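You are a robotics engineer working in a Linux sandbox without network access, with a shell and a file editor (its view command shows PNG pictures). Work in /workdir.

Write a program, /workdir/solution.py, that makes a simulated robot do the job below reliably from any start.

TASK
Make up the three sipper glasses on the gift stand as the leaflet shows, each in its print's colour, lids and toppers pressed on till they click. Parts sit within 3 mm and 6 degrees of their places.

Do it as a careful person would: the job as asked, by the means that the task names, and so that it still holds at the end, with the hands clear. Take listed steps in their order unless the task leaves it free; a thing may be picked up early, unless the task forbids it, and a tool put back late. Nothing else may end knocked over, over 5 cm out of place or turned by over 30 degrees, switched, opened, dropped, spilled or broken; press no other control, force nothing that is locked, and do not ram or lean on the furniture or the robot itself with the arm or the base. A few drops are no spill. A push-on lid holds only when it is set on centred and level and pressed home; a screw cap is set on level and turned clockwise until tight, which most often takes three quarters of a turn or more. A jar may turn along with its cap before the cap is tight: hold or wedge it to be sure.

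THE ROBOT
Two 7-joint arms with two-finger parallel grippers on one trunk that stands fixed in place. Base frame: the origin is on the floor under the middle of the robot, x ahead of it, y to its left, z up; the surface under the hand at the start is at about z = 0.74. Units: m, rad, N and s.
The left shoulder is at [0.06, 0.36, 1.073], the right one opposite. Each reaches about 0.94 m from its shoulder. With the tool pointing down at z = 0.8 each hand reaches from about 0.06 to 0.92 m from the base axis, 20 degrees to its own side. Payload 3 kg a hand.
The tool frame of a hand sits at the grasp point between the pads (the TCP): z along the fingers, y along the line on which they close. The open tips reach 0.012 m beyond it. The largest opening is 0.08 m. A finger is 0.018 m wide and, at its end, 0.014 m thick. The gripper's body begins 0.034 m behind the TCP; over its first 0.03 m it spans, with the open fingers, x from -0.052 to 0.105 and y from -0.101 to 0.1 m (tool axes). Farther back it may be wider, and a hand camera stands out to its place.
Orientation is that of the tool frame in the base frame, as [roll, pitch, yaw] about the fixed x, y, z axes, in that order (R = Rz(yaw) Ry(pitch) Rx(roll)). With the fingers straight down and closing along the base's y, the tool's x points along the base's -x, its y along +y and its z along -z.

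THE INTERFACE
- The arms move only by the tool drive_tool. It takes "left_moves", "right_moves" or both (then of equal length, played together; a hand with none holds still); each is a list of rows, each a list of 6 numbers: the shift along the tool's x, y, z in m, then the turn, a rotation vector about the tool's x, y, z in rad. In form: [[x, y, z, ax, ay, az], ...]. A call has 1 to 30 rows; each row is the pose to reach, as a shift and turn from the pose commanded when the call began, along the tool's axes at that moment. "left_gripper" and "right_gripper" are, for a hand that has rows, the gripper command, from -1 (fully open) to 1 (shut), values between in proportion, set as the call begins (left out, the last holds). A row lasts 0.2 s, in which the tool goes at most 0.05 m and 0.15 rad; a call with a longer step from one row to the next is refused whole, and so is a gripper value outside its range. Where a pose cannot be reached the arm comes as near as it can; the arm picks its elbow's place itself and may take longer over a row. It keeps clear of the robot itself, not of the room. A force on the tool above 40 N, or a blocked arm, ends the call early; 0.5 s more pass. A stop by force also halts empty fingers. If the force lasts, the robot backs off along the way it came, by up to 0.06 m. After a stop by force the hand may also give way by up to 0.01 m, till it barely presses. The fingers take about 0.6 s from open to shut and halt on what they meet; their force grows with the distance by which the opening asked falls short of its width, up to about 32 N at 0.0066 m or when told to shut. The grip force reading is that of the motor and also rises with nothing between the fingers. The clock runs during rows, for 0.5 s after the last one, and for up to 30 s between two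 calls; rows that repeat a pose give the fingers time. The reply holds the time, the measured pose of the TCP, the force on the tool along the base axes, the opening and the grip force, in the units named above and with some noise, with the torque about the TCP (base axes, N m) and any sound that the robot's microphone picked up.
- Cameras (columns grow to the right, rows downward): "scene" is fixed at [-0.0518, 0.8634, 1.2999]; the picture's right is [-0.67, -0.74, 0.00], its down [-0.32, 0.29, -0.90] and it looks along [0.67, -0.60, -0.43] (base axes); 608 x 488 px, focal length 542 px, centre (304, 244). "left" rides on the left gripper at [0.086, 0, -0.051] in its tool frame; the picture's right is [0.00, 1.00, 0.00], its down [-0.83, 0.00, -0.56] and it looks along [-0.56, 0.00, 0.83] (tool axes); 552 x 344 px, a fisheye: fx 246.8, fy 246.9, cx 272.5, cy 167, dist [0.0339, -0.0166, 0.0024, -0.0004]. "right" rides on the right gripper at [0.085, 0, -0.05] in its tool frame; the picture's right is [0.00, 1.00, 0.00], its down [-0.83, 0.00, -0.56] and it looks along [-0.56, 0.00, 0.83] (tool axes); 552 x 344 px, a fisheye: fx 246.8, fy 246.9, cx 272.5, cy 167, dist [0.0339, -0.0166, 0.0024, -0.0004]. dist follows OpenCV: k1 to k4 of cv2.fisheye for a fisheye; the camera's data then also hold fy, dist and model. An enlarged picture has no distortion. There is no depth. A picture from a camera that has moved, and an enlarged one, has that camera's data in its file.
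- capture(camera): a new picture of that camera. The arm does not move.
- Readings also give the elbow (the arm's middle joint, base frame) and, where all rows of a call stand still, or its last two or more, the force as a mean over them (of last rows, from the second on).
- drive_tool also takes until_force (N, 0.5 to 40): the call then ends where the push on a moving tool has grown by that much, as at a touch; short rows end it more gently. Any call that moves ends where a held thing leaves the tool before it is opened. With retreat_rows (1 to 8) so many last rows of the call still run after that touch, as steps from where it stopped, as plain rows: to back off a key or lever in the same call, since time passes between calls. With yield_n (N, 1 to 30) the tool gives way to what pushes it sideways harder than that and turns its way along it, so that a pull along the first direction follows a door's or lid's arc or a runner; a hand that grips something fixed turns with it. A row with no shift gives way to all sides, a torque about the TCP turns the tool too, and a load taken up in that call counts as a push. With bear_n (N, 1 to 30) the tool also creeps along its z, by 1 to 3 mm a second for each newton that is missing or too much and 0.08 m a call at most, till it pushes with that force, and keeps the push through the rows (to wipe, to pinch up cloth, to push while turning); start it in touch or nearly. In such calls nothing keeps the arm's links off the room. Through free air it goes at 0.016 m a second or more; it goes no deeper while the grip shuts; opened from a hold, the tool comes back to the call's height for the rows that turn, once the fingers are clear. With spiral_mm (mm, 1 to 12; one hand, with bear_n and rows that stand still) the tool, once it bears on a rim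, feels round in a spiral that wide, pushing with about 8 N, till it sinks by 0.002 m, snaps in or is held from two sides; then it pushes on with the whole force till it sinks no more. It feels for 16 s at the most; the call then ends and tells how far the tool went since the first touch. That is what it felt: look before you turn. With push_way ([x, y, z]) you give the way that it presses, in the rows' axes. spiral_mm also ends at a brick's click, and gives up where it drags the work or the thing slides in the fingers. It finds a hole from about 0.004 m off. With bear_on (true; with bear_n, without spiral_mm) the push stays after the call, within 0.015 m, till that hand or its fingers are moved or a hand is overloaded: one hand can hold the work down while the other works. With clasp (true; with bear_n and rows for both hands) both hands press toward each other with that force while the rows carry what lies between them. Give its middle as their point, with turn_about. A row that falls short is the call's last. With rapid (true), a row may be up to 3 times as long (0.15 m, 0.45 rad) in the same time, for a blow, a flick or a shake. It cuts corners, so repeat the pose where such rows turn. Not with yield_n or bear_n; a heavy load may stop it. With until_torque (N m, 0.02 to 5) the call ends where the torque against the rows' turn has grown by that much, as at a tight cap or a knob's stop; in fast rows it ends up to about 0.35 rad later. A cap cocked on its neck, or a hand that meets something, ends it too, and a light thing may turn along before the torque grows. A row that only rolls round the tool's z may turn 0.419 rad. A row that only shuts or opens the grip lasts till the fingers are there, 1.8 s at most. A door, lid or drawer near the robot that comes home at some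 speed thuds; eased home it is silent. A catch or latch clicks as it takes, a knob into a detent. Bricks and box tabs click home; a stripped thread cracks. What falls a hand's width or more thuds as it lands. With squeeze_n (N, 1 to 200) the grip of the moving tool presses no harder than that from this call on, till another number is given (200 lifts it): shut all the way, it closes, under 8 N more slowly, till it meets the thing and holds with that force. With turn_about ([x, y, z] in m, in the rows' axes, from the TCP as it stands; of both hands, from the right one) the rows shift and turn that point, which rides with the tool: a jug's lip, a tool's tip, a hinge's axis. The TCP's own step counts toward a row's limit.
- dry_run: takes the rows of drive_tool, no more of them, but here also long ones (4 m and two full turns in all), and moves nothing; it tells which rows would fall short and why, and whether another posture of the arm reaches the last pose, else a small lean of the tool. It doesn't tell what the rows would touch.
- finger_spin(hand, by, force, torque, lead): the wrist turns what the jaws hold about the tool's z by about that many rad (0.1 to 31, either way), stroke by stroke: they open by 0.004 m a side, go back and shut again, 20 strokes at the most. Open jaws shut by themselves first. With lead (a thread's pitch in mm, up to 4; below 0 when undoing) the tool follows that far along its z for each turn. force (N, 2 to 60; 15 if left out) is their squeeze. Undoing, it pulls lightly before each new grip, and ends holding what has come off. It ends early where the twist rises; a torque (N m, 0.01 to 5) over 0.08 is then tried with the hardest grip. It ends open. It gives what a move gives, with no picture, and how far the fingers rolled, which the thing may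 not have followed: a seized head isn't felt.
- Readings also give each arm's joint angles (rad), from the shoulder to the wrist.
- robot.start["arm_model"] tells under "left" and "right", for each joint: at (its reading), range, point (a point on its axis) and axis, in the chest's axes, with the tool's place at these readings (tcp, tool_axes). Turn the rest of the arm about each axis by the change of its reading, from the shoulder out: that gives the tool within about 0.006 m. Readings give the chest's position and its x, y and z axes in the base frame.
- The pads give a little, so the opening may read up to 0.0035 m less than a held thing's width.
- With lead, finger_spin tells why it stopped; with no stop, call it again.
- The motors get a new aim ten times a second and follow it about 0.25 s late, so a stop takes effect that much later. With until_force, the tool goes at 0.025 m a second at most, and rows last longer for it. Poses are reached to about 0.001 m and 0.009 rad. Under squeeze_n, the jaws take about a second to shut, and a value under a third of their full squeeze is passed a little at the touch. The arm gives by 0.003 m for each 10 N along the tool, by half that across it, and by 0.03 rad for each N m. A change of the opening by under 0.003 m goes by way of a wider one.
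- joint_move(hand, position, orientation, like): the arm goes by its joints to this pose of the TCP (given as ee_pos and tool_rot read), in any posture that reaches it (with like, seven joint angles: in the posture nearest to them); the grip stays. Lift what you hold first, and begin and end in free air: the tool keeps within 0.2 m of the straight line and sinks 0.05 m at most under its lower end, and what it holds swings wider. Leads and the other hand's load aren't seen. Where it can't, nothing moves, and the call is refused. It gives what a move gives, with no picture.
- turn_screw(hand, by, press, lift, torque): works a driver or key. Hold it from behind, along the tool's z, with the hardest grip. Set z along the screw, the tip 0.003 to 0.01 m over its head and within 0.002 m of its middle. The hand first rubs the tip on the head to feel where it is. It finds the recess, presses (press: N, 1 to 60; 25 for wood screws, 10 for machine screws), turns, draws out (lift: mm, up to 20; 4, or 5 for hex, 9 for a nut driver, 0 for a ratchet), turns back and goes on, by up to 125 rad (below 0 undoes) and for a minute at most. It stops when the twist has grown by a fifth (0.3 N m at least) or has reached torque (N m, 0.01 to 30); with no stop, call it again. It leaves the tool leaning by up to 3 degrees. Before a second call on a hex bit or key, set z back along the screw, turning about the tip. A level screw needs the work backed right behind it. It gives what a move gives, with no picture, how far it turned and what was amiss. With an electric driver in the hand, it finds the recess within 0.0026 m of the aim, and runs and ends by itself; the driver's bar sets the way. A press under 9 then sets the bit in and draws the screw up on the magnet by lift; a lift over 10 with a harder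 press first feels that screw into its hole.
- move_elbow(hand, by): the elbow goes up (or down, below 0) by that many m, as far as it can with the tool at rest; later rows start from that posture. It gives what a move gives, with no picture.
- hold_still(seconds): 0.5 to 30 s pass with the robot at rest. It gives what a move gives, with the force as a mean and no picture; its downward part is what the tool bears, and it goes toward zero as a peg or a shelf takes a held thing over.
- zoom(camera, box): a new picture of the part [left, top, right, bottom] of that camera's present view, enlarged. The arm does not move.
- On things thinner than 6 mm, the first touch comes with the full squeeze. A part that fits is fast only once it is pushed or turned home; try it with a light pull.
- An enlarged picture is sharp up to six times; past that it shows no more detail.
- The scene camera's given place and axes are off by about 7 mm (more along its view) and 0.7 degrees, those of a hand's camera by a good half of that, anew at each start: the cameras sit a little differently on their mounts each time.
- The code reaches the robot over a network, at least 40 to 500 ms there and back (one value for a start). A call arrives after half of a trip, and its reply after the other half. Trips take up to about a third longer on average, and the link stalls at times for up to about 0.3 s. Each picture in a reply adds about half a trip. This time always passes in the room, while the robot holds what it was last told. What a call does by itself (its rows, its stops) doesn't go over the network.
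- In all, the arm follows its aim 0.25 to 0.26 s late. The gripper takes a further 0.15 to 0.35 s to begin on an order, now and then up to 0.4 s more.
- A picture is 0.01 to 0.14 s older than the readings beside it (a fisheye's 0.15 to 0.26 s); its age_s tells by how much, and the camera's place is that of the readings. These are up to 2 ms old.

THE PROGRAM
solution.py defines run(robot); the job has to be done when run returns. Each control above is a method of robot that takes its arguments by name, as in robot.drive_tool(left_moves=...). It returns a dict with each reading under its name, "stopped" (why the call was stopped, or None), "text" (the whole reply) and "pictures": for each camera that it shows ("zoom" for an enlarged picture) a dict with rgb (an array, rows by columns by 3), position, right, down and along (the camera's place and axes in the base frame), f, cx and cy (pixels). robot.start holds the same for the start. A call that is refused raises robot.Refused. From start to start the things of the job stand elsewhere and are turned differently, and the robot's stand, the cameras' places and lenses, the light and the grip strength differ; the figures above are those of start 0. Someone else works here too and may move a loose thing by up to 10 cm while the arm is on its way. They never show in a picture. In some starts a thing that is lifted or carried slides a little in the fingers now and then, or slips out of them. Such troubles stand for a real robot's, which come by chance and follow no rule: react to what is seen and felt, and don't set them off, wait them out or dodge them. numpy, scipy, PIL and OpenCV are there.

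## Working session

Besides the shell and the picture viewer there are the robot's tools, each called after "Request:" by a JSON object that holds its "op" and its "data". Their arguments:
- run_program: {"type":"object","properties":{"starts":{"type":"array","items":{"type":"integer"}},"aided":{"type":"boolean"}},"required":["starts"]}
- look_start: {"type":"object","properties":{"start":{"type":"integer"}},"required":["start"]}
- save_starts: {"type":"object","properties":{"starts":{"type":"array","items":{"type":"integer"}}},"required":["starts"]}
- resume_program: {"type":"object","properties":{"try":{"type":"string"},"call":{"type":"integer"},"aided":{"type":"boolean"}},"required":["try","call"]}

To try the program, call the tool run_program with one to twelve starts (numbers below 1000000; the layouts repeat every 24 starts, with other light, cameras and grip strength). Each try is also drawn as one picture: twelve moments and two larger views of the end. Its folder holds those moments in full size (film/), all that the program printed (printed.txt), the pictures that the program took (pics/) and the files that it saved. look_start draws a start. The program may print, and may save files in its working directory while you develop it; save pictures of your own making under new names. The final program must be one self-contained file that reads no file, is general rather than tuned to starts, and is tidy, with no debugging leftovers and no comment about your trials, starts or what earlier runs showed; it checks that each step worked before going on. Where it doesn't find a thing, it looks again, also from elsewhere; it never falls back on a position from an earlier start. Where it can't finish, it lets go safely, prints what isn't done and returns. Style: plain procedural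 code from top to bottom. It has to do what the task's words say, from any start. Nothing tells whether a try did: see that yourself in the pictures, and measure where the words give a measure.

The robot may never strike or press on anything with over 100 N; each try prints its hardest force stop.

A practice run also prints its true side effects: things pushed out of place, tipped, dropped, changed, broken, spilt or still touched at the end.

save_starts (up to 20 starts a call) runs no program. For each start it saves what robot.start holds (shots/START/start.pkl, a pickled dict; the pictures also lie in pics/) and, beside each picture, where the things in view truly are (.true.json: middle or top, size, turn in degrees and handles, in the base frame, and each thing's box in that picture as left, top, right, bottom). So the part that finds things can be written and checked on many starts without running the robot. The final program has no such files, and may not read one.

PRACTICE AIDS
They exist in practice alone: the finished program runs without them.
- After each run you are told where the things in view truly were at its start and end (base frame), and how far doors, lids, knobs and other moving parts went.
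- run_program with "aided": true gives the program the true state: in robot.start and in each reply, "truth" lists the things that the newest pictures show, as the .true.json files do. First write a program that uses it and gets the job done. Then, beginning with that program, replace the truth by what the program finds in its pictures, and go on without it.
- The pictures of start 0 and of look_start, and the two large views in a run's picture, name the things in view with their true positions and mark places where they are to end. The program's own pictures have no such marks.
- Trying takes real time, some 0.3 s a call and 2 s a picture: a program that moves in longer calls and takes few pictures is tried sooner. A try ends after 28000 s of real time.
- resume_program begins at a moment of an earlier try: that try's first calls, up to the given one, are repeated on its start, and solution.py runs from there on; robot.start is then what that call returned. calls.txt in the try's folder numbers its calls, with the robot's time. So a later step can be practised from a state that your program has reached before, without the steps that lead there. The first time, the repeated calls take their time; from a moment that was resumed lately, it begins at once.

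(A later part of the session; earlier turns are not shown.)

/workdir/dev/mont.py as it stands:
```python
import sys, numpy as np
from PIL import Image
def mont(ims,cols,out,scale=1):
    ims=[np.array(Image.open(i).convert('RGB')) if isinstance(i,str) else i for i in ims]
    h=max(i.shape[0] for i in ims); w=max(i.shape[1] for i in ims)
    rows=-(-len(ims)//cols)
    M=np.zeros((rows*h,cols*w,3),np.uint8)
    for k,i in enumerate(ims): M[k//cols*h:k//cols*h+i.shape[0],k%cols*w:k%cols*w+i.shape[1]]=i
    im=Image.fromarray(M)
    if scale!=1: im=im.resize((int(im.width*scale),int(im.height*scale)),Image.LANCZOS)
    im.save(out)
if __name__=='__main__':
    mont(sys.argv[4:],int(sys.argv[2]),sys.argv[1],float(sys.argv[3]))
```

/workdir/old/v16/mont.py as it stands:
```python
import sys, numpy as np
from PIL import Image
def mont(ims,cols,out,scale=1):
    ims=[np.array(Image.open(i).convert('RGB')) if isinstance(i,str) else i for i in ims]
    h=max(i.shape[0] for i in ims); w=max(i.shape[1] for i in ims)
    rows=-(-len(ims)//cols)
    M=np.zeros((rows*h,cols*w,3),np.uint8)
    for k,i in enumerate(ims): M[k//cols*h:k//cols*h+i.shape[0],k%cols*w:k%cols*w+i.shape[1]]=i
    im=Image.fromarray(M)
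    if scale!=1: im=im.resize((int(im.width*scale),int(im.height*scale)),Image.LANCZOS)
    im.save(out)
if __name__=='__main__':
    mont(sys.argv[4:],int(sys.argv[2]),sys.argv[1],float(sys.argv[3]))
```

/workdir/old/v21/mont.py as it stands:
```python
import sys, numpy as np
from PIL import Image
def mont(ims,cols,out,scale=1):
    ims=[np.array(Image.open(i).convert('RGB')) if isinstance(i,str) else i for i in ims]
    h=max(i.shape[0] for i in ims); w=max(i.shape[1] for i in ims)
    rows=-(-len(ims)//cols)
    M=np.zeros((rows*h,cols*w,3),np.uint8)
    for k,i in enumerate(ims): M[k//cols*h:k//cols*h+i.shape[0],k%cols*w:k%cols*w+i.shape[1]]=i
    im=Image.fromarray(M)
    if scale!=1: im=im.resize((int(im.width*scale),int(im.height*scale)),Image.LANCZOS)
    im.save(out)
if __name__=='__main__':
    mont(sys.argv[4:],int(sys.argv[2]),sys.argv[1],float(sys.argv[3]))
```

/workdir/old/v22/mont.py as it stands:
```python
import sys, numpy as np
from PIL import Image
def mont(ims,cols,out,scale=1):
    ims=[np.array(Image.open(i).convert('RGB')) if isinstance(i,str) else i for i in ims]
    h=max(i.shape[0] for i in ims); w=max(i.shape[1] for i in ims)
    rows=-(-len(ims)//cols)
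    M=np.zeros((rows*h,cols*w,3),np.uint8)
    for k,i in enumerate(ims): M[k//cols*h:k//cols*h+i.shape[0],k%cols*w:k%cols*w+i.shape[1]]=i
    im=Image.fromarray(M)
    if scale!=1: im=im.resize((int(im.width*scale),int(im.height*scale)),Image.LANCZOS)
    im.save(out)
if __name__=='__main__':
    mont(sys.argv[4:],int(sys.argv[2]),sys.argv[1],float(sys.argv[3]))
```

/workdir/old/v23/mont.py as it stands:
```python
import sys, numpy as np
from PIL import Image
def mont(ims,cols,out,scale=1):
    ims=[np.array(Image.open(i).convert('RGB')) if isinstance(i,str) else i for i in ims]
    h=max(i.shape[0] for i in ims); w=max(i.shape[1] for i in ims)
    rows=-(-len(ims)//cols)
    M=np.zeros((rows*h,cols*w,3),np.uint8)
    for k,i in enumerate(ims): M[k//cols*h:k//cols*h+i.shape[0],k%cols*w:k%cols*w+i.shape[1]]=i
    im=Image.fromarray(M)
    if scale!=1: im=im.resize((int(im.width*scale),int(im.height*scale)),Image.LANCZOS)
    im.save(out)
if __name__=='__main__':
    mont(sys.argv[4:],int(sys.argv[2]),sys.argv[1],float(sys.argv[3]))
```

Request:
{"op": "run_program", "data": {"starts": [48,49,50,51,52,53,54,55,56,57,58,59]}}

```text
start 48: the program ran to its end; ended at 1212 s after 783 calls; force stops 0; side effects: none; picture: runs/025_start48/film.png
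truly, at the start (base frame, m): gift stand middle [0.61, 0.184, 0.749], turned -92.0 degrees; purple glass boot middle [0.514, 0.532, 0.76], turned -149.0 degrees; sipper glass middle [0.633, 0.629, 0.783], turned 149.0 degrees; purple straw middle [0.732, -0.156, 0.815], turned 3.0 degrees; pink glass boot middle [0.876, 0.575, 0.751], turned -132.0 degrees; sipper glass middle [0.666, 0.5, 0.792], turned -128.0 degrees; pink straw middle [0.553, -0.165, 0.815], turned 3.0 degrees; yellow glass boot middle [0.463, 0.351, 0.757], turned -117.0 degrees; sipper glass middle [0.743, 0.273, 0.783], turned -153.0 degrees; yellow straw middle [0.642, -0.161, 0.815], turned 3.0 degrees; purple sipper lid middle [0.439, 0.024, 0.749], turned 77.0 degrees; purple straw topper middle [0.559, 0.016, 0.758], turned 54.0 degrees; pink sipper lid middle [0.512, 0.107, 0.749], turned 73.0 degrees; pink straw topper middle [0.497, -0.142, 0.752], turned 45.0 degrees; yellow sipper lid middle [0.693, -0.255, 0.749], turned 171.0 degrees; yellow straw topper middle [0.516, -0.185, 0.758], turned 111.0 degrees
truly, at the end (base frame, m): gift stand middle [0.61, 0.184, 0.749], turned -92.0 degrees; purple glass boot middle [0.612, 0.267, 0.763], turned 176.0 degrees; sipper glass middle [0.612, 0.267, 0.798], turned 132.0 degrees; purple straw middle [0.612, 0.267, 0.826], turned 17.0 degrees; pink glass boot middle [0.61, 0.185, 0.763], turned -150.0 degrees; sipper glass middle [0.61, 0.184, 0.798], turned -175.0 degrees; pink straw middle [0.611, 0.184, 0.826], turned 33.0 degrees; yellow glass boot middle [0.608, 0.103, 0.763], turned -61.0 degrees; sipper glass middle [0.608, 0.103, 0.798], turned 175.0 degrees; yellow straw middle [0.608, 0.103, 0.826], turned 31.0 degrees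; purple sipper lid middle [0.612, 0.267, 0.843], turned 115.0 degrees; purple straw topper middle [0.612, 0.267, 0.891], turned -32.0 degrees; pink sipper lid middle [0.61, 0.184, 0.843], turned 44.0 degrees; pink straw topper middle [0.611, 0.184, 0.891], turned -33.0 degrees; yellow sipper lid middle [0.608, 0.103, 0.843], turned 169.0 degrees; yellow straw topper middle [0.608, 0.103, 0.891], turned 89.0 degrees

start 49: the program ran to its end; ended at 1071 s after 668 calls; force stops 0; side effects: none; picture: runs/025_start49/film.png
truly, at the start (base frame, m): gift stand middle [0.705, 0.213, 0.749], turned -94.0 degrees; purple glass boot middle [0.715, 0.387, 0.758], turned 95.0 degrees; sipper glass middle [0.805, 0.278, 0.783], turned 76.0 degrees; purple straw middle [0.786, -0.175, 0.815], turned 0.0 degrees; pink glass boot middle [0.652, 0.511, 0.76], turned -79.0 degrees; sipper glass middle [0.565, 0.309, 0.783], turned 173.0 degrees; pink straw middle [0.606, -0.175, 0.815], turned 0.0 degrees; yellow glass boot middle [0.575, 0.107, 0.751], turned 2.0 degrees; sipper glass middle [0.597, 0.626, 0.783], turned -12.0 degrees; yellow straw middle [0.696, -0.175, 0.815], turned 0.0 degrees; purple sipper lid middle [0.659, -0.02, 0.758], turned -112.0 degrees; purple straw topper middle [0.867, 0.101, 0.749], turned 155.0 degrees; pink sipper lid middle [0.577, -0.262, 0.749], turned -122.0 degrees; pink straw topper middle [0.845, -0.087, 0.749], turned -28.0 degrees; yellow sipper lid middle [0.751, -0.263, 0.749], turned -42.0 degrees; yellow straw topper middle [0.535, -0.008, 0.749], turned -55.0 degrees
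truly, at the end (base frame, m): gift stand middle [0.705, 0.213, 0.749], turned -94.0 degrees; purple glass boot middle [0.711, 0.295, 0.763], turned 133.0 degrees; sipper glass middle [0.711, 0.296, 0.798], turned 73.0 degrees; purple straw middle [0.712, 0.296, 0.826], turned -94.0 degrees; pink glass boot middle [0.706, 0.213, 0.763], turned -74.0 degrees; sipper glass middle [0.706, 0.213, 0.798], turned 140.0 degrees; pink straw middle [0.707, 0.212, 0.826], turned 25.0 degrees; yellow glass boot middle [0.699, 0.131, 0.763], turned 13.0 degrees; sipper glass middle [0.699, 0.131, 0.798], turned -90.0 degrees; yellow straw middle [0.699, 0.131, 0.826], turned 12.0 degrees; purple sipper lid middle [0.711, 0.296, 0.843], turned -68.0 degrees; purple straw topper middle [0.712, 0.296, 0.891], turned 147.0 degrees; pink sipper lid middle [0.706, 0.213, 0.843], turned -155.0 degrees; pink straw topper middle [0.707, 0.213, 0.891], turned 27.0 degrees; yellow sipper lid middle [0.699, 0.131, 0.843], turned -60.0 degrees; yellow straw topper middle [0.699, 0.131, 0.891], turned -33.0 degrees

start 50: the program ran to its end; ended at 1084 s after 716 calls; force stops 0; side effects: none; picture: runs/025_start50/film.png
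truly, at the start (base frame, m): gift stand middle [0.716, 0.192, 0.749], turned -5.0 degrees; purple glass boot middle [0.802, 0.611, 0.751], turned 83.0 degrees; sipper glass middle [0.581, 0.626, 0.783], turned -78.0 degrees; purple straw middle [0.786, -0.175, 0.815], turned 0.0 degrees; pink glass boot middle [0.818, 0.326, 0.751], turned 105.0 degrees; sipper glass middle [0.7, 0.497, 0.792], turned -172.0 degrees; pink straw middle [0.606, -0.175, 0.815], turned 0.0 degrees; yellow glass boot middle [0.83, 0.451, 0.76], turned 82.0 degrees; sipper glass middle [0.53, 0.348, 0.783], turned 72.0 degrees; yellow straw middle [0.696, -0.175, 0.815], turned 0.0 degrees; purple sipper lid middle [0.733, -0.347, 0.749], turned 24.0 degrees; purple straw topper middle [0.856, -0.226, 0.749], turned 68.0 degrees; pink sipper lid middle [0.532, 0.202, 0.749], turned -147.0 degrees; pink straw topper middle [0.844, -0.099, 0.749], turned -24.0 degrees; yellow sipper lid middle [0.772, 0.016, 0.756], turned 117.0 degrees; yellow straw topper middle [0.556, -0.233, 0.749], turned -84.0 degrees
truly, at the end (base frame, m): gift stand middle [0.716, 0.192, 0.749], turned -5.0 degrees; purple glass boot middle [0.634, 0.2, 0.763], turned 47.0 degrees; sipper glass middle [0.634, 0.199, 0.798], turned -113.0 degrees; purple straw middle [0.635, 0.199, 0.826], turned 25.0 degrees; pink glass boot middle [0.716, 0.192, 0.763], turned 84.0 degrees; sipper glass middle [0.716, 0.193, 0.798], turned 153.0 degrees; pink straw middle [0.715, 0.193, 0.826], turned 24.0 degrees; yellow glass boot middle [0.798, 0.185, 0.763], turned 43.0 degrees; sipper glass middle [0.798, 0.185, 0.798], turned 67.0 degrees; yellow straw middle [0.797, 0.184, 0.826], turned 25.0 degrees; purple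 sipper lid middle [0.634, 0.199, 0.843], turned 57.0 degrees; purple straw topper middle [0.635, 0.199, 0.891], turned 114.0 degrees; pink sipper lid middle [0.716, 0.193, 0.843], turned 163.0 degrees; pink straw topper middle [0.715, 0.193, 0.891], turned 54.0 degrees; yellow sipper lid middle [0.798, 0.184, 0.843], turned 133.0 degrees; yellow straw topper middle [0.797, 0.184, 0.891], turned -6.0 degrees

start 51: the program ran to its end; ended at 1264 s after 649 calls; force stops 0; side effects: none; picture: runs/025_start51/film.png
truly, at the start (base frame, m): gift stand middle [0.785, 0.153, 0.749], turned 104.0 degrees; purple glass boot middle [0.584, 0.44, 0.755], turned 174.0 degrees; sipper glass middle [0.745, 0.471, 0.792], turned -30.0 degrees; purple straw middle [0.836, -0.225, 0.815], turned 0.0 degrees; pink glass boot middle [0.839, 0.435, 0.76], turned 35.0 degrees; sipper glass middle [0.647, 0.559, 0.783], turned 4.0 degrees; pink straw middle [0.656, -0.225, 0.815], turned 0.0 degrees; yellow glass boot middle [0.63, 0.306, 0.758], turned 171.0 degrees; sipper glass middle [0.828, 0.576, 0.783], turned 29.0 degrees; yellow straw middle [0.746, -0.225, 0.815], turned 0.0 degrees; purple sipper lid middle [0.621, 0.08, 0.749], turned -77.0 degrees; purple straw topper middle [0.586, -0.186, 0.749], turned -101.0 degrees; pink sipper lid middle [0.661, -0.083, 0.758], turned 32.0 degrees; pink straw topper middle [0.683, -0.32, 0.749], turned 17.0 degrees; yellow sipper lid middle [0.795, -0.36, 0.749], turned -167.0 degrees; yellow straw topper middle [0.688, -0.017, 0.749], turned 83.0 degrees
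truly, at the end (base frame, m): gift stand middle [0.784, 0.153, 0.749], turned 105.0 degrees; purple glass boot middle [0.806, 0.073, 0.763], turned 123.0 degrees; sipper glass middle [0.806, 0.074, 0.798], turned -46.0 degrees; purple straw middle [0.807, 0.074, 0.826], turned -2.0 degrees; pink glass boot middle [0.784, 0.154, 0.763], turned 79.0 degrees; sipper glass middle [0.785, 0.154, 0.798], turned -41.0 degrees; pink straw middle [0.785, 0.154, 0.826], turned 29.0 degrees; yellow glass boot middle [0.764, 0.231, 0.763], turned -125.0 degrees; sipper glass middle [0.765, 0.231, 0.798], turned -17.0 degrees; yellow straw middle [0.765, 0.231, 0.826], turned 47.0 degrees; purple sipper lid middle [0.806, 0.074, 0.843], turned -63.0 degrees; purple straw topper middle [0.807, 0.074, 0.891], turned -75.0 degrees; pink sipper lid middle [0.785, 0.154, 0.843], turned 71.0 degrees; pink straw topper middle [0.785, 0.154, 0.891], turned 44.0 degrees; yellow sipper lid middle [0.765, 0.231, 0.843], turned -121.0 degrees; yellow straw topper middle [0.765, 0.231, 0.891], turned 165.0 degrees

start 52: the program ran to its end; ended at 876 s after 564 calls; force stops 0; side effects: none; picture: runs/025_start52/film.png
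truly, at the start (base frame, m): gift stand middle [0.614, 0.17, 0.749], turned 104.0 degrees; purple glass boot middle [0.761, 0.606, 0.751], turned -147.0 degrees; sipper glass middle [0.689, 0.474, 0.792], turned -113.0 degrees; purple straw middle [0.686, -0.175, 0.815], turned 0.0 degrees; pink glass boot middle [0.748, 0.22, 0.751], turned -30.0 degrees; sipper glass middle [0.541, 0.63, 0.783], turned 150.0 degrees; pink straw middle [0.506, -0.175, 0.815], turned 0.0 degrees; yellow glass boot middle [0.631, 0.355, 0.758], turned -174.0 degrees; sipper glass middle [0.535, 0.545, 0.792], turned 176.0 degrees; yellow straw middle [0.596, -0.175, 0.815], turned 0.0 degrees; purple sipper lid middle [0.594, -0.065, 0.758], turned 124.0 degrees; purple straw topper middle [0.441, 0.27, 0.749], turned 172.0 degrees; pink sipper lid middle [0.582, -0.277, 0.749], turned -161.0 degrees; pink straw topper middle [0.47, 0.155, 0.749], turned 5.0 degrees; yellow sipper lid middle [0.779, -0.302, 0.749], turned 177.0 degrees; yellow straw topper middle [0.466, -0.19, 0.758], turned 117.0 degrees
truly, at the end (base frame, m): gift stand middle [0.614, 0.17, 0.749], turned 104.0 degrees; purple glass boot middle [0.633, 0.09, 0.763], turned 167.0 degrees; sipper glass middle [0.632, 0.09, 0.798], turned -144.0 degrees; purple straw middle [0.633, 0.089, 0.826], turned 29.0 degrees; pink glass boot middle [0.614, 0.169, 0.763], turned -31.0 degrees; sipper glass middle [0.614, 0.169, 0.798], turned 59.0 degrees; pink straw middle [0.613, 0.169, 0.826], turned 29.0 degrees; yellow glass boot middle [0.593, 0.25, 0.763], turned -118.0 degrees; sipper glass middle [0.593, 0.25, 0.798], turned 130.0 degrees; yellow straw middle [0.592, 0.25, 0.826], turned 29.0 degrees; purple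 sipper lid middle [0.632, 0.09, 0.843], turned 135.0 degrees; purple straw topper middle [0.633, 0.089, 0.891], turned 163.0 degrees; pink sipper lid middle [0.614, 0.169, 0.843], turned -178.0 degrees; pink straw topper middle [0.614, 0.169, 0.891], turned -16.0 degrees; yellow sipper lid middle [0.593, 0.25, 0.843], turned -142.0 degrees; yellow straw topper middle [0.592, 0.25, 0.891], turned 103.0 degrees

start 53: the program ran to its end; ended at 1080 s after 829 calls; force stops 0; side effects: none; picture: runs/025_start53/film.png
truly, at the start (base frame, m): gift stand middle [0.4, 0.213, 0.749], turned 83.0 degrees; purple glass boot middle [0.565, 0.618, 0.758], turned 3.0 degrees; sipper glass middle [0.703, 0.494, 0.765], turned 95.0 degrees; purple straw middle [0.586, -0.175, 0.815], turned 0.0 degrees; pink glass boot middle [0.513, 0.122, 0.751], turned -74.0 degrees; sipper glass middle [0.428, 0.588, 0.792], turned -157.0 degrees; pink straw middle [0.406, -0.175, 0.815], turned 0.0 degrees; yellow glass boot middle [0.571, 0.298, 0.751], turned 95.0 degrees; sipper glass middle [0.693, 0.582, 0.783], turned -33.0 degrees; yellow straw middle [0.496, -0.175, 0.815], turned 0.0 degrees; purple sipper lid middle [0.624, 0.026, 0.754], turned -97.0 degrees; purple straw topper middle [0.645, -0.059, 0.749], turned -2.0 degrees; pink sipper lid middle [0.629, 0.123, 0.749], turned -92.0 degrees; pink straw topper middle [0.332, 0.005, 0.749], turned 90.0 degrees; yellow sipper lid middle [0.473, -0.334, 0.749], turned -9.0 degrees; yellow straw topper middle [0.645, -0.119, 0.753], turned -92.0 degrees
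truly, at the end (base frame, m): gift stand middle [0.4, 0.213, 0.749], turned 83.0 degrees; purple glass boot middle [0.39, 0.131, 0.763], turned -11.0 degrees; sipper glass middle [0.39, 0.131, 0.798], turned -145.0 degrees; purple straw middle [0.389, 0.13, 0.826], turned 35.0 degrees; pink glass boot middle [0.401, 0.212, 0.763], turned -70.0 degrees; sipper glass middle [0.4, 0.212, 0.798], turned 137.0 degrees; pink straw middle [0.4, 0.212, 0.826], turned 23.0 degrees; yellow glass boot middle [0.409, 0.294, 0.763], turned 88.0 degrees; sipper glass middle [0.409, 0.294, 0.798], turned -100.0 degrees; yellow straw middle [0.409, 0.294, 0.826], turned 23.0 degrees; purple sipper lid middle [0.39, 0.131, 0.843], turned -175.0 degrees; purple straw topper middle [0.389, 0.13, 0.891], turned -38.0 degrees; pink sipper lid middle [0.4, 0.212, 0.843], turned -98.0 degrees; pink straw topper middle [0.4, 0.212, 0.891], turned -157.0 degrees; yellow sipper lid middle [0.409, 0.294, 0.843], turned 60.0 degrees; yellow straw topper middle [0.409, 0.294, 0.891], turned 84.0 degrees

start 54: the program ran to its end; ended at 1041 s after 653 calls; force stops 0; side effects: none; picture: runs/025_start54/film.png
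truly, at the start (base frame, m): gift stand middle [0.622, 0.183, 0.749], turned 93.0 degrees; purple glass boot middle [0.598, 0.367, 0.759], turned 120.0 degrees; sipper glass middle [0.74, 0.507, 0.792], turned -101.0 degrees; purple straw middle [0.686, -0.175, 0.815], turned 0.0 degrees; pink glass boot middle [0.473, 0.516, 0.758], turned 52.0 degrees; sipper glass middle [0.461, 0.23, 0.783], turned -100.0 degrees; pink straw middle [0.506, -0.175, 0.815], turned 0.0 degrees; yellow glass boot middle [0.48, 0.421, 0.759], turned 96.0 degrees; sipper glass middle [0.653, 0.518, 0.792], turned -71.0 degrees; yellow straw middle [0.596, -0.175, 0.815], turned 0.0 degrees; purple sipper lid middle [0.719, 0.178, 0.749], turned -170.0 degrees; purple straw topper middle [0.626, -0.3, 0.749], turned -144.0 degrees; pink sipper lid middle [0.458, 0.031, 0.75], turned -24.0 degrees; pink straw topper middle [0.65, -0.113, 0.758], turned -134.0 degrees; yellow sipper lid middle [0.475, 0.119, 0.749], turned -70.0 degrees; yellow straw topper middle [0.727, -0.188, 0.758], turned -9.0 degrees
truly, at the end (base frame, m): gift stand middle [0.622, 0.184, 0.749], turned 93.0 degrees; purple glass boot middle [0.625, 0.102, 0.763], turned 156.0 degrees; sipper glass middle [0.625, 0.102, 0.798], turned -128.0 degrees; purple straw middle [0.625, 0.102, 0.826], turned 16.0 degrees; pink glass boot middle [0.623, 0.184, 0.763], turned -33.0 degrees; sipper glass middle [0.624, 0.183, 0.798], turned -112.0 degrees; pink straw middle [0.624, 0.184, 0.826], turned 34.0 degrees; yellow glass boot middle [0.617, 0.266, 0.763], turned 58.0 degrees; sipper glass middle [0.617, 0.267, 0.798], turned -128.0 degrees; yellow straw middle [0.616, 0.266, 0.826], turned 35.0 degrees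; purple sipper lid middle [0.625, 0.102, 0.843], turned 145.0 degrees; purple straw topper middle [0.625, 0.102, 0.891], turned -87.0 degrees; pink sipper lid middle [0.624, 0.183, 0.843], turned 8.0 degrees; pink straw topper middle [0.624, 0.184, 0.891], turned -88.0 degrees; yellow sipper lid middle [0.617, 0.267, 0.843], turned -49.0 degrees; yellow straw topper middle [0.617, 0.267, 0.891], turned -148.0 degrees

start 55: the program ran to its end; ended at 1218 s after 672 calls; force stops 0; side effects: none; picture: runs/025_start55/film.png
truly, at the start (base frame, m): gift stand middle [0.817, 0.185, 0.749], turned -98.0 degrees; purple glass boot middle [0.904, 0.541, 0.751], turned 0.0 degrees; sipper glass middle [0.578, 0.608, 0.783], turned 174.0 degrees; purple straw middle [0.786, -0.175, 0.815], turned 0.0 degrees; pink glass boot middle [0.566, 0.249, 0.751], turned -7.0 degrees; sipper glass middle [0.617, 0.472, 0.792], turned -117.0 degrees; pink straw middle [0.606, -0.175, 0.815], turned 0.0 degrees; yellow glass boot middle [0.601, 0.349, 0.757], turned -77.0 degrees; sipper glass middle [0.702, 0.3, 0.765], turned 4.0 degrees; yellow straw middle [0.696, -0.175, 0.815], turned 0.0 degrees; purple sipper lid middle [0.55, -0.028, 0.755], turned -49.0 degrees; purple straw topper middle [0.612, -0.119, 0.758], turned -88.0 degrees; pink sipper lid middle [0.669, 0.005, 0.758], turned 122.0 degrees; pink straw topper middle [0.825, -0.062, 0.758], turned -147.0 degrees; yellow sipper lid middle [0.587, 0.077, 0.749], turned -174.0 degrees; yellow straw topper middle [0.68, -0.331, 0.749], turned 127.0 degrees
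truly, at the end (base frame, m): gift stand middle [0.817, 0.185, 0.749], turned -98.0 degrees; purple glass boot middle [0.828, 0.267, 0.763], turned 33.0 degrees; sipper glass middle [0.828, 0.267, 0.798], turned 167.0 degrees; purple straw middle [0.827, 0.267, 0.826], turned 20.0 degrees; pink glass boot middle [0.817, 0.184, 0.763], turned -17.0 degrees; sipper glass middle [0.816, 0.184, 0.798], turned -170.0 degrees; pink straw middle [0.816, 0.184, 0.826], turned 22.0 degrees; yellow glass boot middle [0.806, 0.103, 0.763], turned -54.0 degrees; sipper glass middle [0.806, 0.103, 0.798], turned 137.0 degrees; yellow straw middle [0.806, 0.103, 0.826], turned 8.0 degrees; purple sipper lid middle [0.828, 0.267, 0.843], turned -79.0 degrees; purple straw topper middle [0.828, 0.267, 0.891], turned -39.0 degrees; pink sipper lid middle [0.816, 0.184, 0.843], turned 159.0 degrees; pink straw topper middle [0.816, 0.184, 0.891], turned -158.0 degrees; yellow sipper lid middle [0.806, 0.103, 0.843], turned -167.0 degrees; yellow straw topper middle [0.808, 0.102, 0.891], turned -159.0 degrees

start 56: the program ran to its end; ended at 1160 s after 660 calls; force stops 0; side effects: none; picture: runs/025_start56/film.png
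truly, at the start (base frame, m): gift stand middle [0.723, 0.165, 0.749], turned -63.0 degrees; purple glass boot middle [0.94, 0.415, 0.751], turned 149.0 degrees; sipper glass middle [0.67, 0.34, 0.783], turned -91.0 degrees; purple straw middle [0.786, -0.175, 0.815], turned 0.0 degrees; pink glass boot middle [0.77, 0.562, 0.758], turned 164.0 degrees; sipper glass middle [0.512, 0.59, 0.783], turned -32.0 degrees; pink straw middle [0.606, -0.175, 0.815], turned 0.0 degrees; yellow glass boot middle [0.747, 0.391, 0.76], turned 111.0 degrees; sipper glass middle [0.584, 0.414, 0.792], turned -156.0 degrees; yellow straw middle [0.696, -0.175, 0.815], turned 0.0 degrees; purple sipper lid middle [0.713, -0.129, 0.758], turned 0.0 degrees; purple straw topper middle [0.586, 0.104, 0.749], turned -113.0 degrees; pink sipper lid middle [0.534, -0.048, 0.749], turned -5.0 degrees; pink straw topper middle [0.863, -0.065, 0.749], turned -20.0 degrees; yellow sipper lid middle [0.632, -0.255, 0.749], turned -58.0 degrees; yellow straw topper middle [0.851, 0.052, 0.749], turned -180.0 degrees
truly, at the end (base frame, m): gift stand middle [0.723, 0.165, 0.749], turned -63.0 degrees; purple glass boot middle [0.684, 0.238, 0.763], turned -95.0 degrees; sipper glass middle [0.684, 0.238, 0.798], turned -110.0 degrees; purple straw middle [0.683, 0.238, 0.826], turned 12.0 degrees; pink glass boot middle [0.723, 0.165, 0.763], turned -130.0 degrees; sipper glass middle [0.722, 0.166, 0.798], turned -79.0 degrees; pink straw middle [0.722, 0.166, 0.826], turned 28.0 degrees; yellow glass boot middle [0.761, 0.091, 0.763], turned 78.0 degrees; sipper glass middle [0.761, 0.091, 0.798], turned 171.0 degrees; yellow straw middle [0.76, 0.091, 0.826], turned 27.0 degrees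; purple sipper lid middle [0.684, 0.238, 0.843], turned 87.0 degrees; purple straw topper middle [0.683, 0.238, 0.891], turned -122.0 degrees; pink sipper lid middle [0.722, 0.166, 0.843], turned 34.0 degrees; pink straw topper middle [0.724, 0.167, 0.891], turned -2.0 degrees; yellow sipper lid middle [0.761, 0.091, 0.843], turned -123.0 degrees; yellow straw topper middle [0.76, 0.091, 0.891], turned -123.0 degrees

start 57: the program ran to its end; ended at 1799 s after 1171 calls; force stops 0; side effects: none; picture: runs/025_start57/film.png
truly, at the start (base frame, m): gift stand middle [0.616, 0.085, 0.749], turned -90.0 degrees; purple glass boot middle [0.745, 0.471, 0.756], turned -72.0 degrees; sipper glass middle [0.489, 0.528, 0.765], turned 174.0 degrees; purple straw middle [0.66, -0.313, 0.815], turned -1.0 degrees; pink glass boot middle [0.737, 0.202, 0.751], turned -117.0 degrees; sipper glass middle [0.436, 0.188, 0.783], turned 77.0 degrees; pink straw middle [0.48, -0.31, 0.815], turned -1.0 degrees; yellow glass boot middle [0.495, 0.064, 0.751], turned 114.0 degrees; sipper glass middle [0.588, 0.534, 0.765], turned 180.0 degrees; yellow straw middle [0.57, -0.312, 0.815], turned -1.0 degrees; purple sipper lid middle [0.518, 0.169, 0.749], turned -171.0 degrees; purple straw topper middle [0.599, -0.271, 0.758], turned -10.0 degrees; pink sipper lid middle [0.733, 0.105, 0.749], turned -44.0 degrees; pink straw topper middle [0.78, -0.271, 0.749], turned 67.0 degrees; yellow sipper lid middle [0.658, -0.129, 0.758], turned 147.0 degrees; yellow straw topper middle [0.471, -0.087, 0.749], turned 45.0 degrees
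truly, at the end (base frame, m): gift stand middle [0.616, 0.085, 0.749], turned -90.0 degrees; purple glass boot middle [0.617, 0.168, 0.763], turned -158.0 degrees; sipper glass middle [0.616, 0.168, 0.798], turned -110.0 degrees; purple straw middle [0.615, 0.167, 0.826], turned 44.0 degrees; pink glass boot middle [0.617, 0.085, 0.763], turned -133.0 degrees; sipper glass middle [0.618, 0.084, 0.798], turned 62.0 degrees; pink straw middle [0.618, 0.084, 0.826], turned 33.0 degrees; yellow glass boot middle [0.616, 0.004, 0.763], turned 97.0 degrees; sipper glass middle [0.615, 0.004, 0.798], turned -78.0 degrees; yellow straw middle [0.615, 0.004, 0.826], turned 120.0 degrees; purple sipper lid middle [0.616, 0.168, 0.843], turned 163.0 degrees; purple straw topper middle [0.615, 0.168, 0.891], turned 29.0 degrees; pink sipper lid middle [0.618, 0.084, 0.843], turned 77.0 degrees; pink straw topper middle [0.618, 0.084, 0.891], turned 89.0 degrees; yellow sipper lid middle [0.615, 0.004, 0.843], turned 161.0 degrees; yellow straw topper middle [0.615, 0.004, 0.891], turned 30.0 degrees

start 58: the program ran to its end; ended at 1193 s after 768 calls; force stops 0; side effects: none; picture: runs/025_start58/film.png
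truly, at the start (base frame, m): gift stand middle [0.599, 0.18, 0.749], turned 117.0 degrees; purple glass boot middle [0.547, 0.381, 0.76], turned 103.0 degrees; sipper glass middle [0.629, 0.463, 0.792], turned 26.0 degrees; purple straw middle [0.797, -0.165, 0.815], turned 4.0 degrees; pink glass boot middle [0.852, 0.409, 0.751], turned 159.0 degrees; sipper glass middle [0.576, 0.579, 0.783], turned 7.0 degrees; pink straw middle [0.618, -0.176, 0.815], turned 4.0 degrees; yellow glass boot middle [0.757, 0.232, 0.751], turned -120.0 degrees; sipper glass middle [0.659, 0.594, 0.783], turned 96.0 degrees; yellow straw middle [0.708, -0.171, 0.815], turned 4.0 degrees; purple sipper lid middle [0.797, 0.1, 0.749], turned 77.0 degrees; purple straw topper middle [0.726, 0.066, 0.749], turned 118.0 degrees; pink sipper lid middle [0.776, -0.273, 0.749], turned 159.0 degrees; pink straw topper middle [0.803, 0.01, 0.758], turned 18.0 degrees; yellow sipper lid middle [0.591, -0.09, 0.758], turned 93.0 degrees; yellow straw topper middle [0.665, -0.312, 0.749], turned 18.0 degrees
truly, at the end (base frame, m): gift stand middle [0.599, 0.18, 0.749], turned 117.0 degrees; purple glass boot middle [0.636, 0.108, 0.763], turned 54.0 degrees; sipper glass middle [0.636, 0.108, 0.798], turned -7.0 degrees; purple straw middle [0.635, 0.108, 0.826], turned 30.0 degrees; pink glass boot middle [0.598, 0.18, 0.763], turned 141.0 degrees; sipper glass middle [0.598, 0.18, 0.798], turned -38.0 degrees; pink straw middle [0.598, 0.181, 0.826], turned 30.0 degrees; yellow glass boot middle [0.561, 0.253, 0.763], turned -122.0 degrees; sipper glass middle [0.561, 0.253, 0.798], turned 64.0 degrees; yellow straw middle [0.561, 0.254, 0.826], turned 30.0 degrees; purple sipper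 lid middle [0.636, 0.108, 0.843], turned 63.0 degrees; purple straw topper middle [0.636, 0.108, 0.891], turned 56.0 degrees; pink sipper lid middle [0.598, 0.18, 0.843], turned 160.0 degrees; pink straw topper middle [0.598, 0.18, 0.891], turned -63.0 degrees; yellow sipper lid middle [0.561, 0.253, 0.843], turned 135.0 degrees; yellow straw topper middle [0.561, 0.253, 0.891], turned 57.0 degrees

start 59: the program ran to its end; ended at 1181 s after 767 calls; force stops 0; side effects: none; picture: runs/025_start59/film.png
truly, at the start (base frame, m): gift stand middle [0.511, 0.202, 0.749], turned 104.0 degrees; purple glass boot middle [0.379, 0.155, 0.751], turned 76.0 degrees; sipper glass middle [0.63, 0.249, 0.783], turned -81.0 degrees; purple straw middle [0.54, -0.172, 0.815], turned 0.0 degrees; pink glass boot middle [0.622, 0.403, 0.758], turned 149.0 degrees; sipper glass middle [0.374, 0.336, 0.783], turned -28.0 degrees; pink straw middle [0.36, -0.173, 0.815], turned 0.0 degrees; yellow glass boot middle [0.382, 0.068, 0.751], turned 160.0 degrees; sipper glass middle [0.793, 0.478, 0.783], turned -109.0 degrees; yellow straw middle [0.45, -0.172, 0.815], turned 0.0 degrees; purple sipper lid middle [0.388, 0.249, 0.749], turned -178.0 degrees; purple straw topper middle [0.548, -0.074, 0.758], turned 71.0 degrees; pink sipper lid middle [0.443, -0.288, 0.749], turned 173.0 degrees; pink straw topper middle [0.766, -0.111, 0.749], turned 178.0 degrees; yellow sipper lid middle [0.647, 0.142, 0.749], turned 12.0 degrees; yellow straw topper middle [0.644, -0.003, 0.749], turned 108.0 degrees
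truly, at the end (base frame, m): gift stand middle [0.511, 0.202, 0.749], turned 104.0 degrees; purple glass boot middle [0.532, 0.122, 0.763], turned 61.0 degrees; sipper glass middle [0.532, 0.122, 0.798], turned -97.0 degrees; purple straw middle [0.531, 0.122, 0.826], turned 27.0 degrees; pink glass boot middle [0.511, 0.201, 0.763], turned -150.0 degrees; sipper glass middle [0.511, 0.201, 0.798], turned -59.0 degrees; pink straw middle [0.511, 0.2, 0.826], turned 30.0 degrees; yellow glass boot middle [0.492, 0.281, 0.763], turned 162.0 degrees; sipper glass middle [0.491, 0.281, 0.798], turned -156.0 degrees; yellow straw middle [0.491, 0.281, 0.826], turned 46.0 degrees; purple sipper lid middle [0.532, 0.122, 0.843], turned 159.0 degrees; purple straw topper middle [0.531, 0.122, 0.891], turned 104.0 degrees; pink sipper lid middle [0.511, 0.201, 0.843], turned -168.0 degrees; pink straw topper middle [0.511, 0.201, 0.891], turned -136.0 degrees; yellow sipper lid middle [0.491, 0.281, 0.843], turned 26.0 degrees; yellow straw topper middle [0.491, 0.281, 0.891], turned 104.0 degrees
```

```bash
cd /workdir; for s in 48 49 50 51 52 53 54 55 56 57 58 59; do echo "== $s"; W=140 ./an 025 $s 40 | grep -v '^[0-9]* mount'; done
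```

```text
== 48
980 !! pick failed topper pink left 44/-32 > 8/39 rest0 gap 0.037 off [ 0.1 -5.7 18. ] held [11.4 0. 29. ]
1022 !! stock [ 0.398 1.088 -0.51 0.682] missing [] s-:66 tpi:44/69 tye:53/8
1089 !! grip pin topper sc57 tilt15.8 at [0.509 0.408 0.791] shift [ 1.2 -0.6 -0.4] turn 5.3 d068
1097 ! set down topper pink True tilt 19 [0.2 0.5 1.2]
1212 ! END 15 pics 123 dry 225 elbow 6 jm 24 MB 427
== 49
240 ! set down topper purple True tilt 0 [ 0.3 -0.4 0.8]
364 !! PUSH boot yellow False 0.0 [0. 0.1 4.5] 
594 !! PUSH lid pink False 0.0 [ 0.7 -1.7 5.3] 
634 !! pick failed lid yellow right -55/-10 > -8/-9 glass yellow gap 0.0 off [1.4 0.7 0.8] held [2.7 0. 8. ]
676 !! stock [ 0.49 1.18 -0.506 0.682] missing [] s-:71 lye:78 spu:66 spi:48 sye:54 tpu:56 tpi:53 tye:53
976 ! set down topper pink True tilt 0 [ 0.4 0.3 -0.7]
1070 ! END 15 pics 129 dry 71 elbow 4 jm 26 MB 441
== 50
103 !! no view
116 !! no view
116 !! no view
116 !! mount right False [-0.8 3.8 -4.5] [0.46 0.23 0.19] n 5 res [0.2 0.7 1.5] pur lid sc73 tilt1.3 at [ 0.733 -0.348 0.747] [ 0.73 -0.35 0
147 !! mount right False [-1.1 2.2 -3.6] [0.09 0.21 0.14] n 6 res [0.4 0.9 3.8] pin lid sc60 tilt0.7 at [0.532 0.201 0.748] [0.53 0.2 0.76]
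147 !! no view
530 !! pick failed lid purple right -8/-9 > -4/-10 glass purple gap 0.0 off [0.1 0.2 1.5] held [1.6 0. 8.9]
574 !! stock [ 0.49 1.18 -0.506 0.682] missing [] s-:74 lpu:72 lpi:66 lye:74/23 spu:66 spi:56 sye:60 tpu:55 tpi:57 tye:42/176
966 !! grip pin topper sc42 tilt0.5 at [0.694 0.229 0.917] shift [ 2. -1.8 -1.5] turn 0.6 d068
1028 ! set down topper yellow True tilt 0 [-0.5 0.5 -3.1]
1084 ! END 15 pics 135 dry 127 elbow 3 jm 25 MB 428
== 51
732 ! set down lid yellow True tilt 0 [ 0.5 0. -0.5]
1137 ! set down topper pink True tilt 0 [-0.8 0. 0.2]
1263 ! END 15 pics 119 dry 81 elbow 2 jm 24 MB 341
== 52
116 !! no view
875 ! END 15 pics 106 dry 77 elbow 1 jm 21 MB 343
== 53
109 !! no view
124 !! no view
124 !! no view
124 !! mount right False [ 3.6 -0.5 -1.3] [-0.11 0.47 0.1 ] n 3 res [0.1 0.3 0.8] yel lid sc67 tilt14.2 at [ 0.473 -0.333 0.745] [ 0.47 -0.3
408 ! set down glass purple True tilt 90 [-1.8 -0.6 0.3]
516 !! PUSH glass pink False 0.0 [-0.2 -1.2 14.1] 
618 !! PUSH lid purple False 0.0 [-1. 0.4 5.4] 
1025 ! set down topper yellow True tilt 19 [-0.3 -0. 0.1]
1079 ! END 15 pics 122 dry 260 elbow 5 jm 23 MB 338
== 54
505 !! PUSH glass yellow False 0.0 [-0.1 1.3 14.1] 
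567 ! set down lid purple True tilt 0 [-0.2 -0. 1. ]
1040 ! END 15 pics 112 dry 132 elbow 3 jm 22 MB 338
== 55
512 !! PUSH glass pink False 0.0 [ 1.9 -0.8 13.9] 
1054 ! set down topper pink True tilt 0 [ 0.5 -0.5 0.2]
1153 ! set down topper yellow True tilt 0 [-0.9 -0.1 0.4]
1217 ! END 15 pics 116 dry 116 elbow 4 jm 23 MB 339
== 56
255 ! set down topper yellow True tilt 0 [ 0.4 -0.2 0.8]
322 ! set down boot purple True tilt 0 [0.4 0.6 1.1]
527 !! PUSH glass purple False 0.0 [ 1.5 -0. 13.8] 
1160 ! END 15 pics 116 dry 107 elbow 2 jm 23 MB 337
== 57
205 !! examine left None d003
260 !! examine right None d005
279 !! examine left None d006
308 !! examine right None d008
319 !! examine right None d009
331 !! examine right None d010
331 !! stock [ 0.398 1.088 -0.554 0.582] missing [glass purple glass pink glass yellow] s-:67 lpu:64 lpi:64 lye:71 bpu:50/12 bpi:54 bye:50/1
470 !! examine left - glass sc60 tilt0.1 at [0.437 0.189 0.783] moved 17.4 d014
508 !! examine right None d017
531 !! examine right None d019
531 !! stock [ 0.394 1.084 -0.506 0.582] missing [glass purple glass pink glass yellow] s-:63 lpu:65 lpi:67 lye:69 bpu:52/12 bpi:55 bye:53 s
628 !! examine left - glass sc51 tilt90.2 at [0.589 0.535 0.765] moved 11.9 d022
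645 !! examine right None d023
703 !! examine left - glass sc52 tilt90.4 at [0.589 0.535 0.765] moved 8.8 d026
820 !! grip yel boot sc54 tilt1.6 at [ 0.607 -0.045 0.78 ] shift [-0.1 1.2 7.8] turn 1.6 d038
875 !! grip pur glass sc43 tilt75.3 at [0.451 0.031 0.787] shift [-1.7 0.4 10. ] turn 14.6 d043
881 ! set down glass purple True tilt 90 [ 1.8 0.1 -1.8]
1020 !! grip yel glass sc50 tilt75.2 at [0.453 0.05 0.786] shift [-2.5 -0.7 9.4] turn 14.8 d056
1028 ! set down glass yellow True tilt 90 [-0.7 1. -0.3]
1080 !! PUSH glass yellow False 0.0 [-0.6 1.3 14.4] 
1088 !! PUSH glass yellow False 0.0 [-1. -0.6 13.6] 
1142 !! PUSH lid purple False 0.0 [ 0.5 -0.1 5.4] 
1197 !! PUSH lid pink False 0.0 [-0. -0.1 2.2] 
1199 !! grip pin lid sc65 tilt5.2 at [0.617 0.085 0.856] shift [-0.2 0. -0.2] turn 5.1 d079
1210 !! PUSH lid pink False 1.0 [ 1.4 -1.2 2.9] 
1212 !! grip pin lid sc67 tilt5.0 at [0.618 0.085 0.857] shift [-0. 0.2 0.1] turn 5.2 d083
1268 !! PUSH lid yellow False 0.0 [3.3 0.3 3.5] 
1270 !! grip yel lid sc72 tilt7.5 at [0.615 0.004 0.855] shift [ 0.6 -0. -0.6] turn 7.5 d094
1406 !! drive: stopped in row 15 right hand: the held thing left the tool; the commanded pose is now the measured one 
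1409 !! move failed right [0.667 0.003 0.898] [ 0.664 -0.007 0.9 ] gap 0.0 
1409 !! put aside straw yellow holds False
1450 !! stock [ 0.398 1.088 -0.558 0.582] missing [] s-:67 sye:31/86 tpu:60 tpi:57 tye:56
1500 !! pick failed straw yellow right -45/-9 > -160/0 rest90 gap 0.0191 off [ 0.7 -0.2 5.1] held [-26.3 0. 9.4]
1541 !! stock [ 0.398 1.088 -0.562 0.582] missing [] s-:67 sye:47/80 tpu:60 tpi:56 tye:56
1601 !! grip yel straw sc46 tilt75.3 at [ 0.51 -0.191 0.812] shift [ -0.3 -0.3 -13.7] turn 14.5 d109
1603 !! grip yel straw sc47 tilt72.2 at [ 0.509 -0.192 0.795] shift [ 4. -0.9 -11.7] turn 17.8 d110
1604 ! set down straw yellow True tilt 90 [-1.1 -1.4 26.2]
1798 ! END 15 pics 219 dry 267 elbow 5 jm 42 MB 480
== 58
410 !! grip pin glass sc27 tilt13.0 at [0.656 0.186 0.828] shift [-10.4 -0.1 6.9] turn 12.6 d025
418 !! PUSH glass pink False 0.0 [-0.1 -1.6 22.6] 
426 !! PUSH glass pink False 0.0 [-0.2 -1. 23.5] 
434 !! PUSH glass pink False 1.0 [ 0.6 -1.7 23.8] 
438 !! grip pin glass sc36 tilt16.4 at [0.59 0.186 0.818] shift [11.6 2.1 8.5] turn 16.3 d033
454 !! PUSH glass pink False 0.0 [ 0.6 -1.7 10.7] 
465 !! PUSH glass pink False -2.0 [-1.3 0.2 12.9] 
502 !! examine left None d047
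502 !! no job glass yellow
584 !! stock [ 0.49 1.18 -0.51 0.682] missing [] s-:59 lpu:68 lpi:66 lye:71 spu:61 spi:53 sye:53 tpu:50/179 tpi:47 tye:48 gye:80
976 !! grip pur topper sc43 tilt109.9 at [ 0.551 -0.252 0.785] shift [-2.8 0.3 -1.3] turn 0.3 d082
983 ! set down topper purple True tilt 110 [ 1.1 0.6 -0.6]
1008 !! examine left pur topper sc65 tilt61.1 at [ 0.556 -0.26 0.753] moved 11.4 d084
1035 ! set down topper purple True tilt 0 [-0.4 -1.1 2.1]
1193 ! END 15 pics 138 dry 138 elbow 2 jm 26 MB 465
== 59
145 !! no view
241 !! drive: stopped in row 9 left hand: the held thing left the tool; the commanded pose is now the measured one 
243 !! move failed left [0.518 0.074 0.798] [0.512 0.079 0.798] gap 0.0 
243 !! put aside boot purple holds False
283 !! stock [ 0.298 0.988 -0.506 0.686] missing [] gpi:88 gpu:79 gye:76 s-:71 lpu:64 lpi:69 lye:69 bpu:58 bpi:48/16 bye:52 spu:58 spi:58 sy
378 !! drive: stopped in row 7 left hand: the held thing left the tool; the commanded pose is now the measured one 
380 !! move failed left [0.551 0.233 0.855] [0.594 0.337 0.853] gap 0.0 
380 !! put aside boot pink holds False
420 !! stock [ 0.298 0.988 -0.506 0.686] missing [] gpi:88 gpu:79 gye:76 s-:64 lpu:65 lpi:70 lye:68 bpi:46/11 bye:56/11 spu:58 spi:59 sye:54
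1181 ! END 15 pics 130 dry 196 elbow 2 jm 25 MB 530
```

```bash
cd /workdir/runs/025_start57; grep -a -E "examine.*(None|- glass)|marks|stock" log.txt | head -64 | sed -E 's/ +/ /g' | cut -c1-110 | grep -v marks; python3 ../../dev/mont.py /tmp/m.jpg 3 0.5 d00[1-9]* d01[0-2]*
```

```text
 499 184 examine left - glass sc81 tilt0.1 at [0.437 0.189 0.783] moved 1.1 d001
 525 192 examine left - glass sc51 tilt90.5 at [0.588 0.535 0.765] moved 1.0 d002
 559 205 !! examine left None d003
 695 244 examine left - glass sc84 tilt0.1 at [0.437 0.189 0.783] moved 0.8 d004
 733 260 !! examine right None d005
 779 279 !! examine left None d006
 814 289 examine left - glass sc52 tilt90.4 at [0.589 0.535 0.765] moved 1.4 d007
 861 308 !! examine right None d008
 894 319 !! examine right None d009
 933 331 !! examine right None d010
 933 331 !! stock [ 0.398 1.088 -0.554 0.582] missing [('glass', 'purple'), ('glass', 'pink'), ('glass', 'yell
1154 415 examine left - glass sc63 tilt0.2 at [0.437 0.189 0.782] moved 0.8 d011
1184 424 examine left - glass sc57 tilt90.4 at [0.489 0.529 0.765] moved 2.5 d012
1208 431 examine left - glass sc50 tilt90.4 at [0.589 0.535 0.765] moved 3.6 d013
1336 470 !! examine left - glass sc60 tilt0.1 at [0.437 0.189 0.783] moved 17.4 d014
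1366 483 examine left - glass sc53 tilt90.3 at [0.589 0.535 0.765] moved 5.5 d015
1389 490 examine left - glass sc49 tilt91.0 at [0.49 0.53 0.765] moved 3.3 d016
1434 508 !! examine right None d017
1458 519 examine right - glass sc40 tilt117.9 at [ 0.533 -0.363 0.78 ] moved 6.2 d018
1488 531 !! examine right None d019
1488 531 !! stock [ 0.394 1.084 -0.506 0.582] missing [('glass', 'purple'), ('glass', 'pink'), ('glass', 'yell
1697 613 examine left - glass sc80 tilt0.1 at [0.437 0.189 0.783] moved 0.2 d020
1718 621 examine left - glass sc56 tilt90.2 at [0.489 0.529 0.765] moved 6.5 d021
1737 628 !! examine left - glass sc51 tilt90.2 at [0.589 0.535 0.765] moved 11.9 d022
1772 645 !! examine right None d023
1895 689 examine left - glass sc71 tilt0.1 at [0.437 0.189 0.783] moved 0.2 d024
1920 697 examine left - glass sc56 tilt90.2 at [0.489 0.529 0.764] moved 6.7 d025
1942 703 !! examine left - glass sc52 tilt90.4 at [0.589 0.535 0.765] moved 8.8 d026
1942 703 stock [ 0.39 1.08 -0.462 0.582] missing [] s-:74 lpu:61 lpi:75 lye:75 bpu:56/12 bpi:55 bye:52 spu:70 
3304 1450 !! stock [ 0.398 1.088 -0.558 0.582] missing [] s-:67 sye:31/86 tpu:60 tpi:57 tye:56
```

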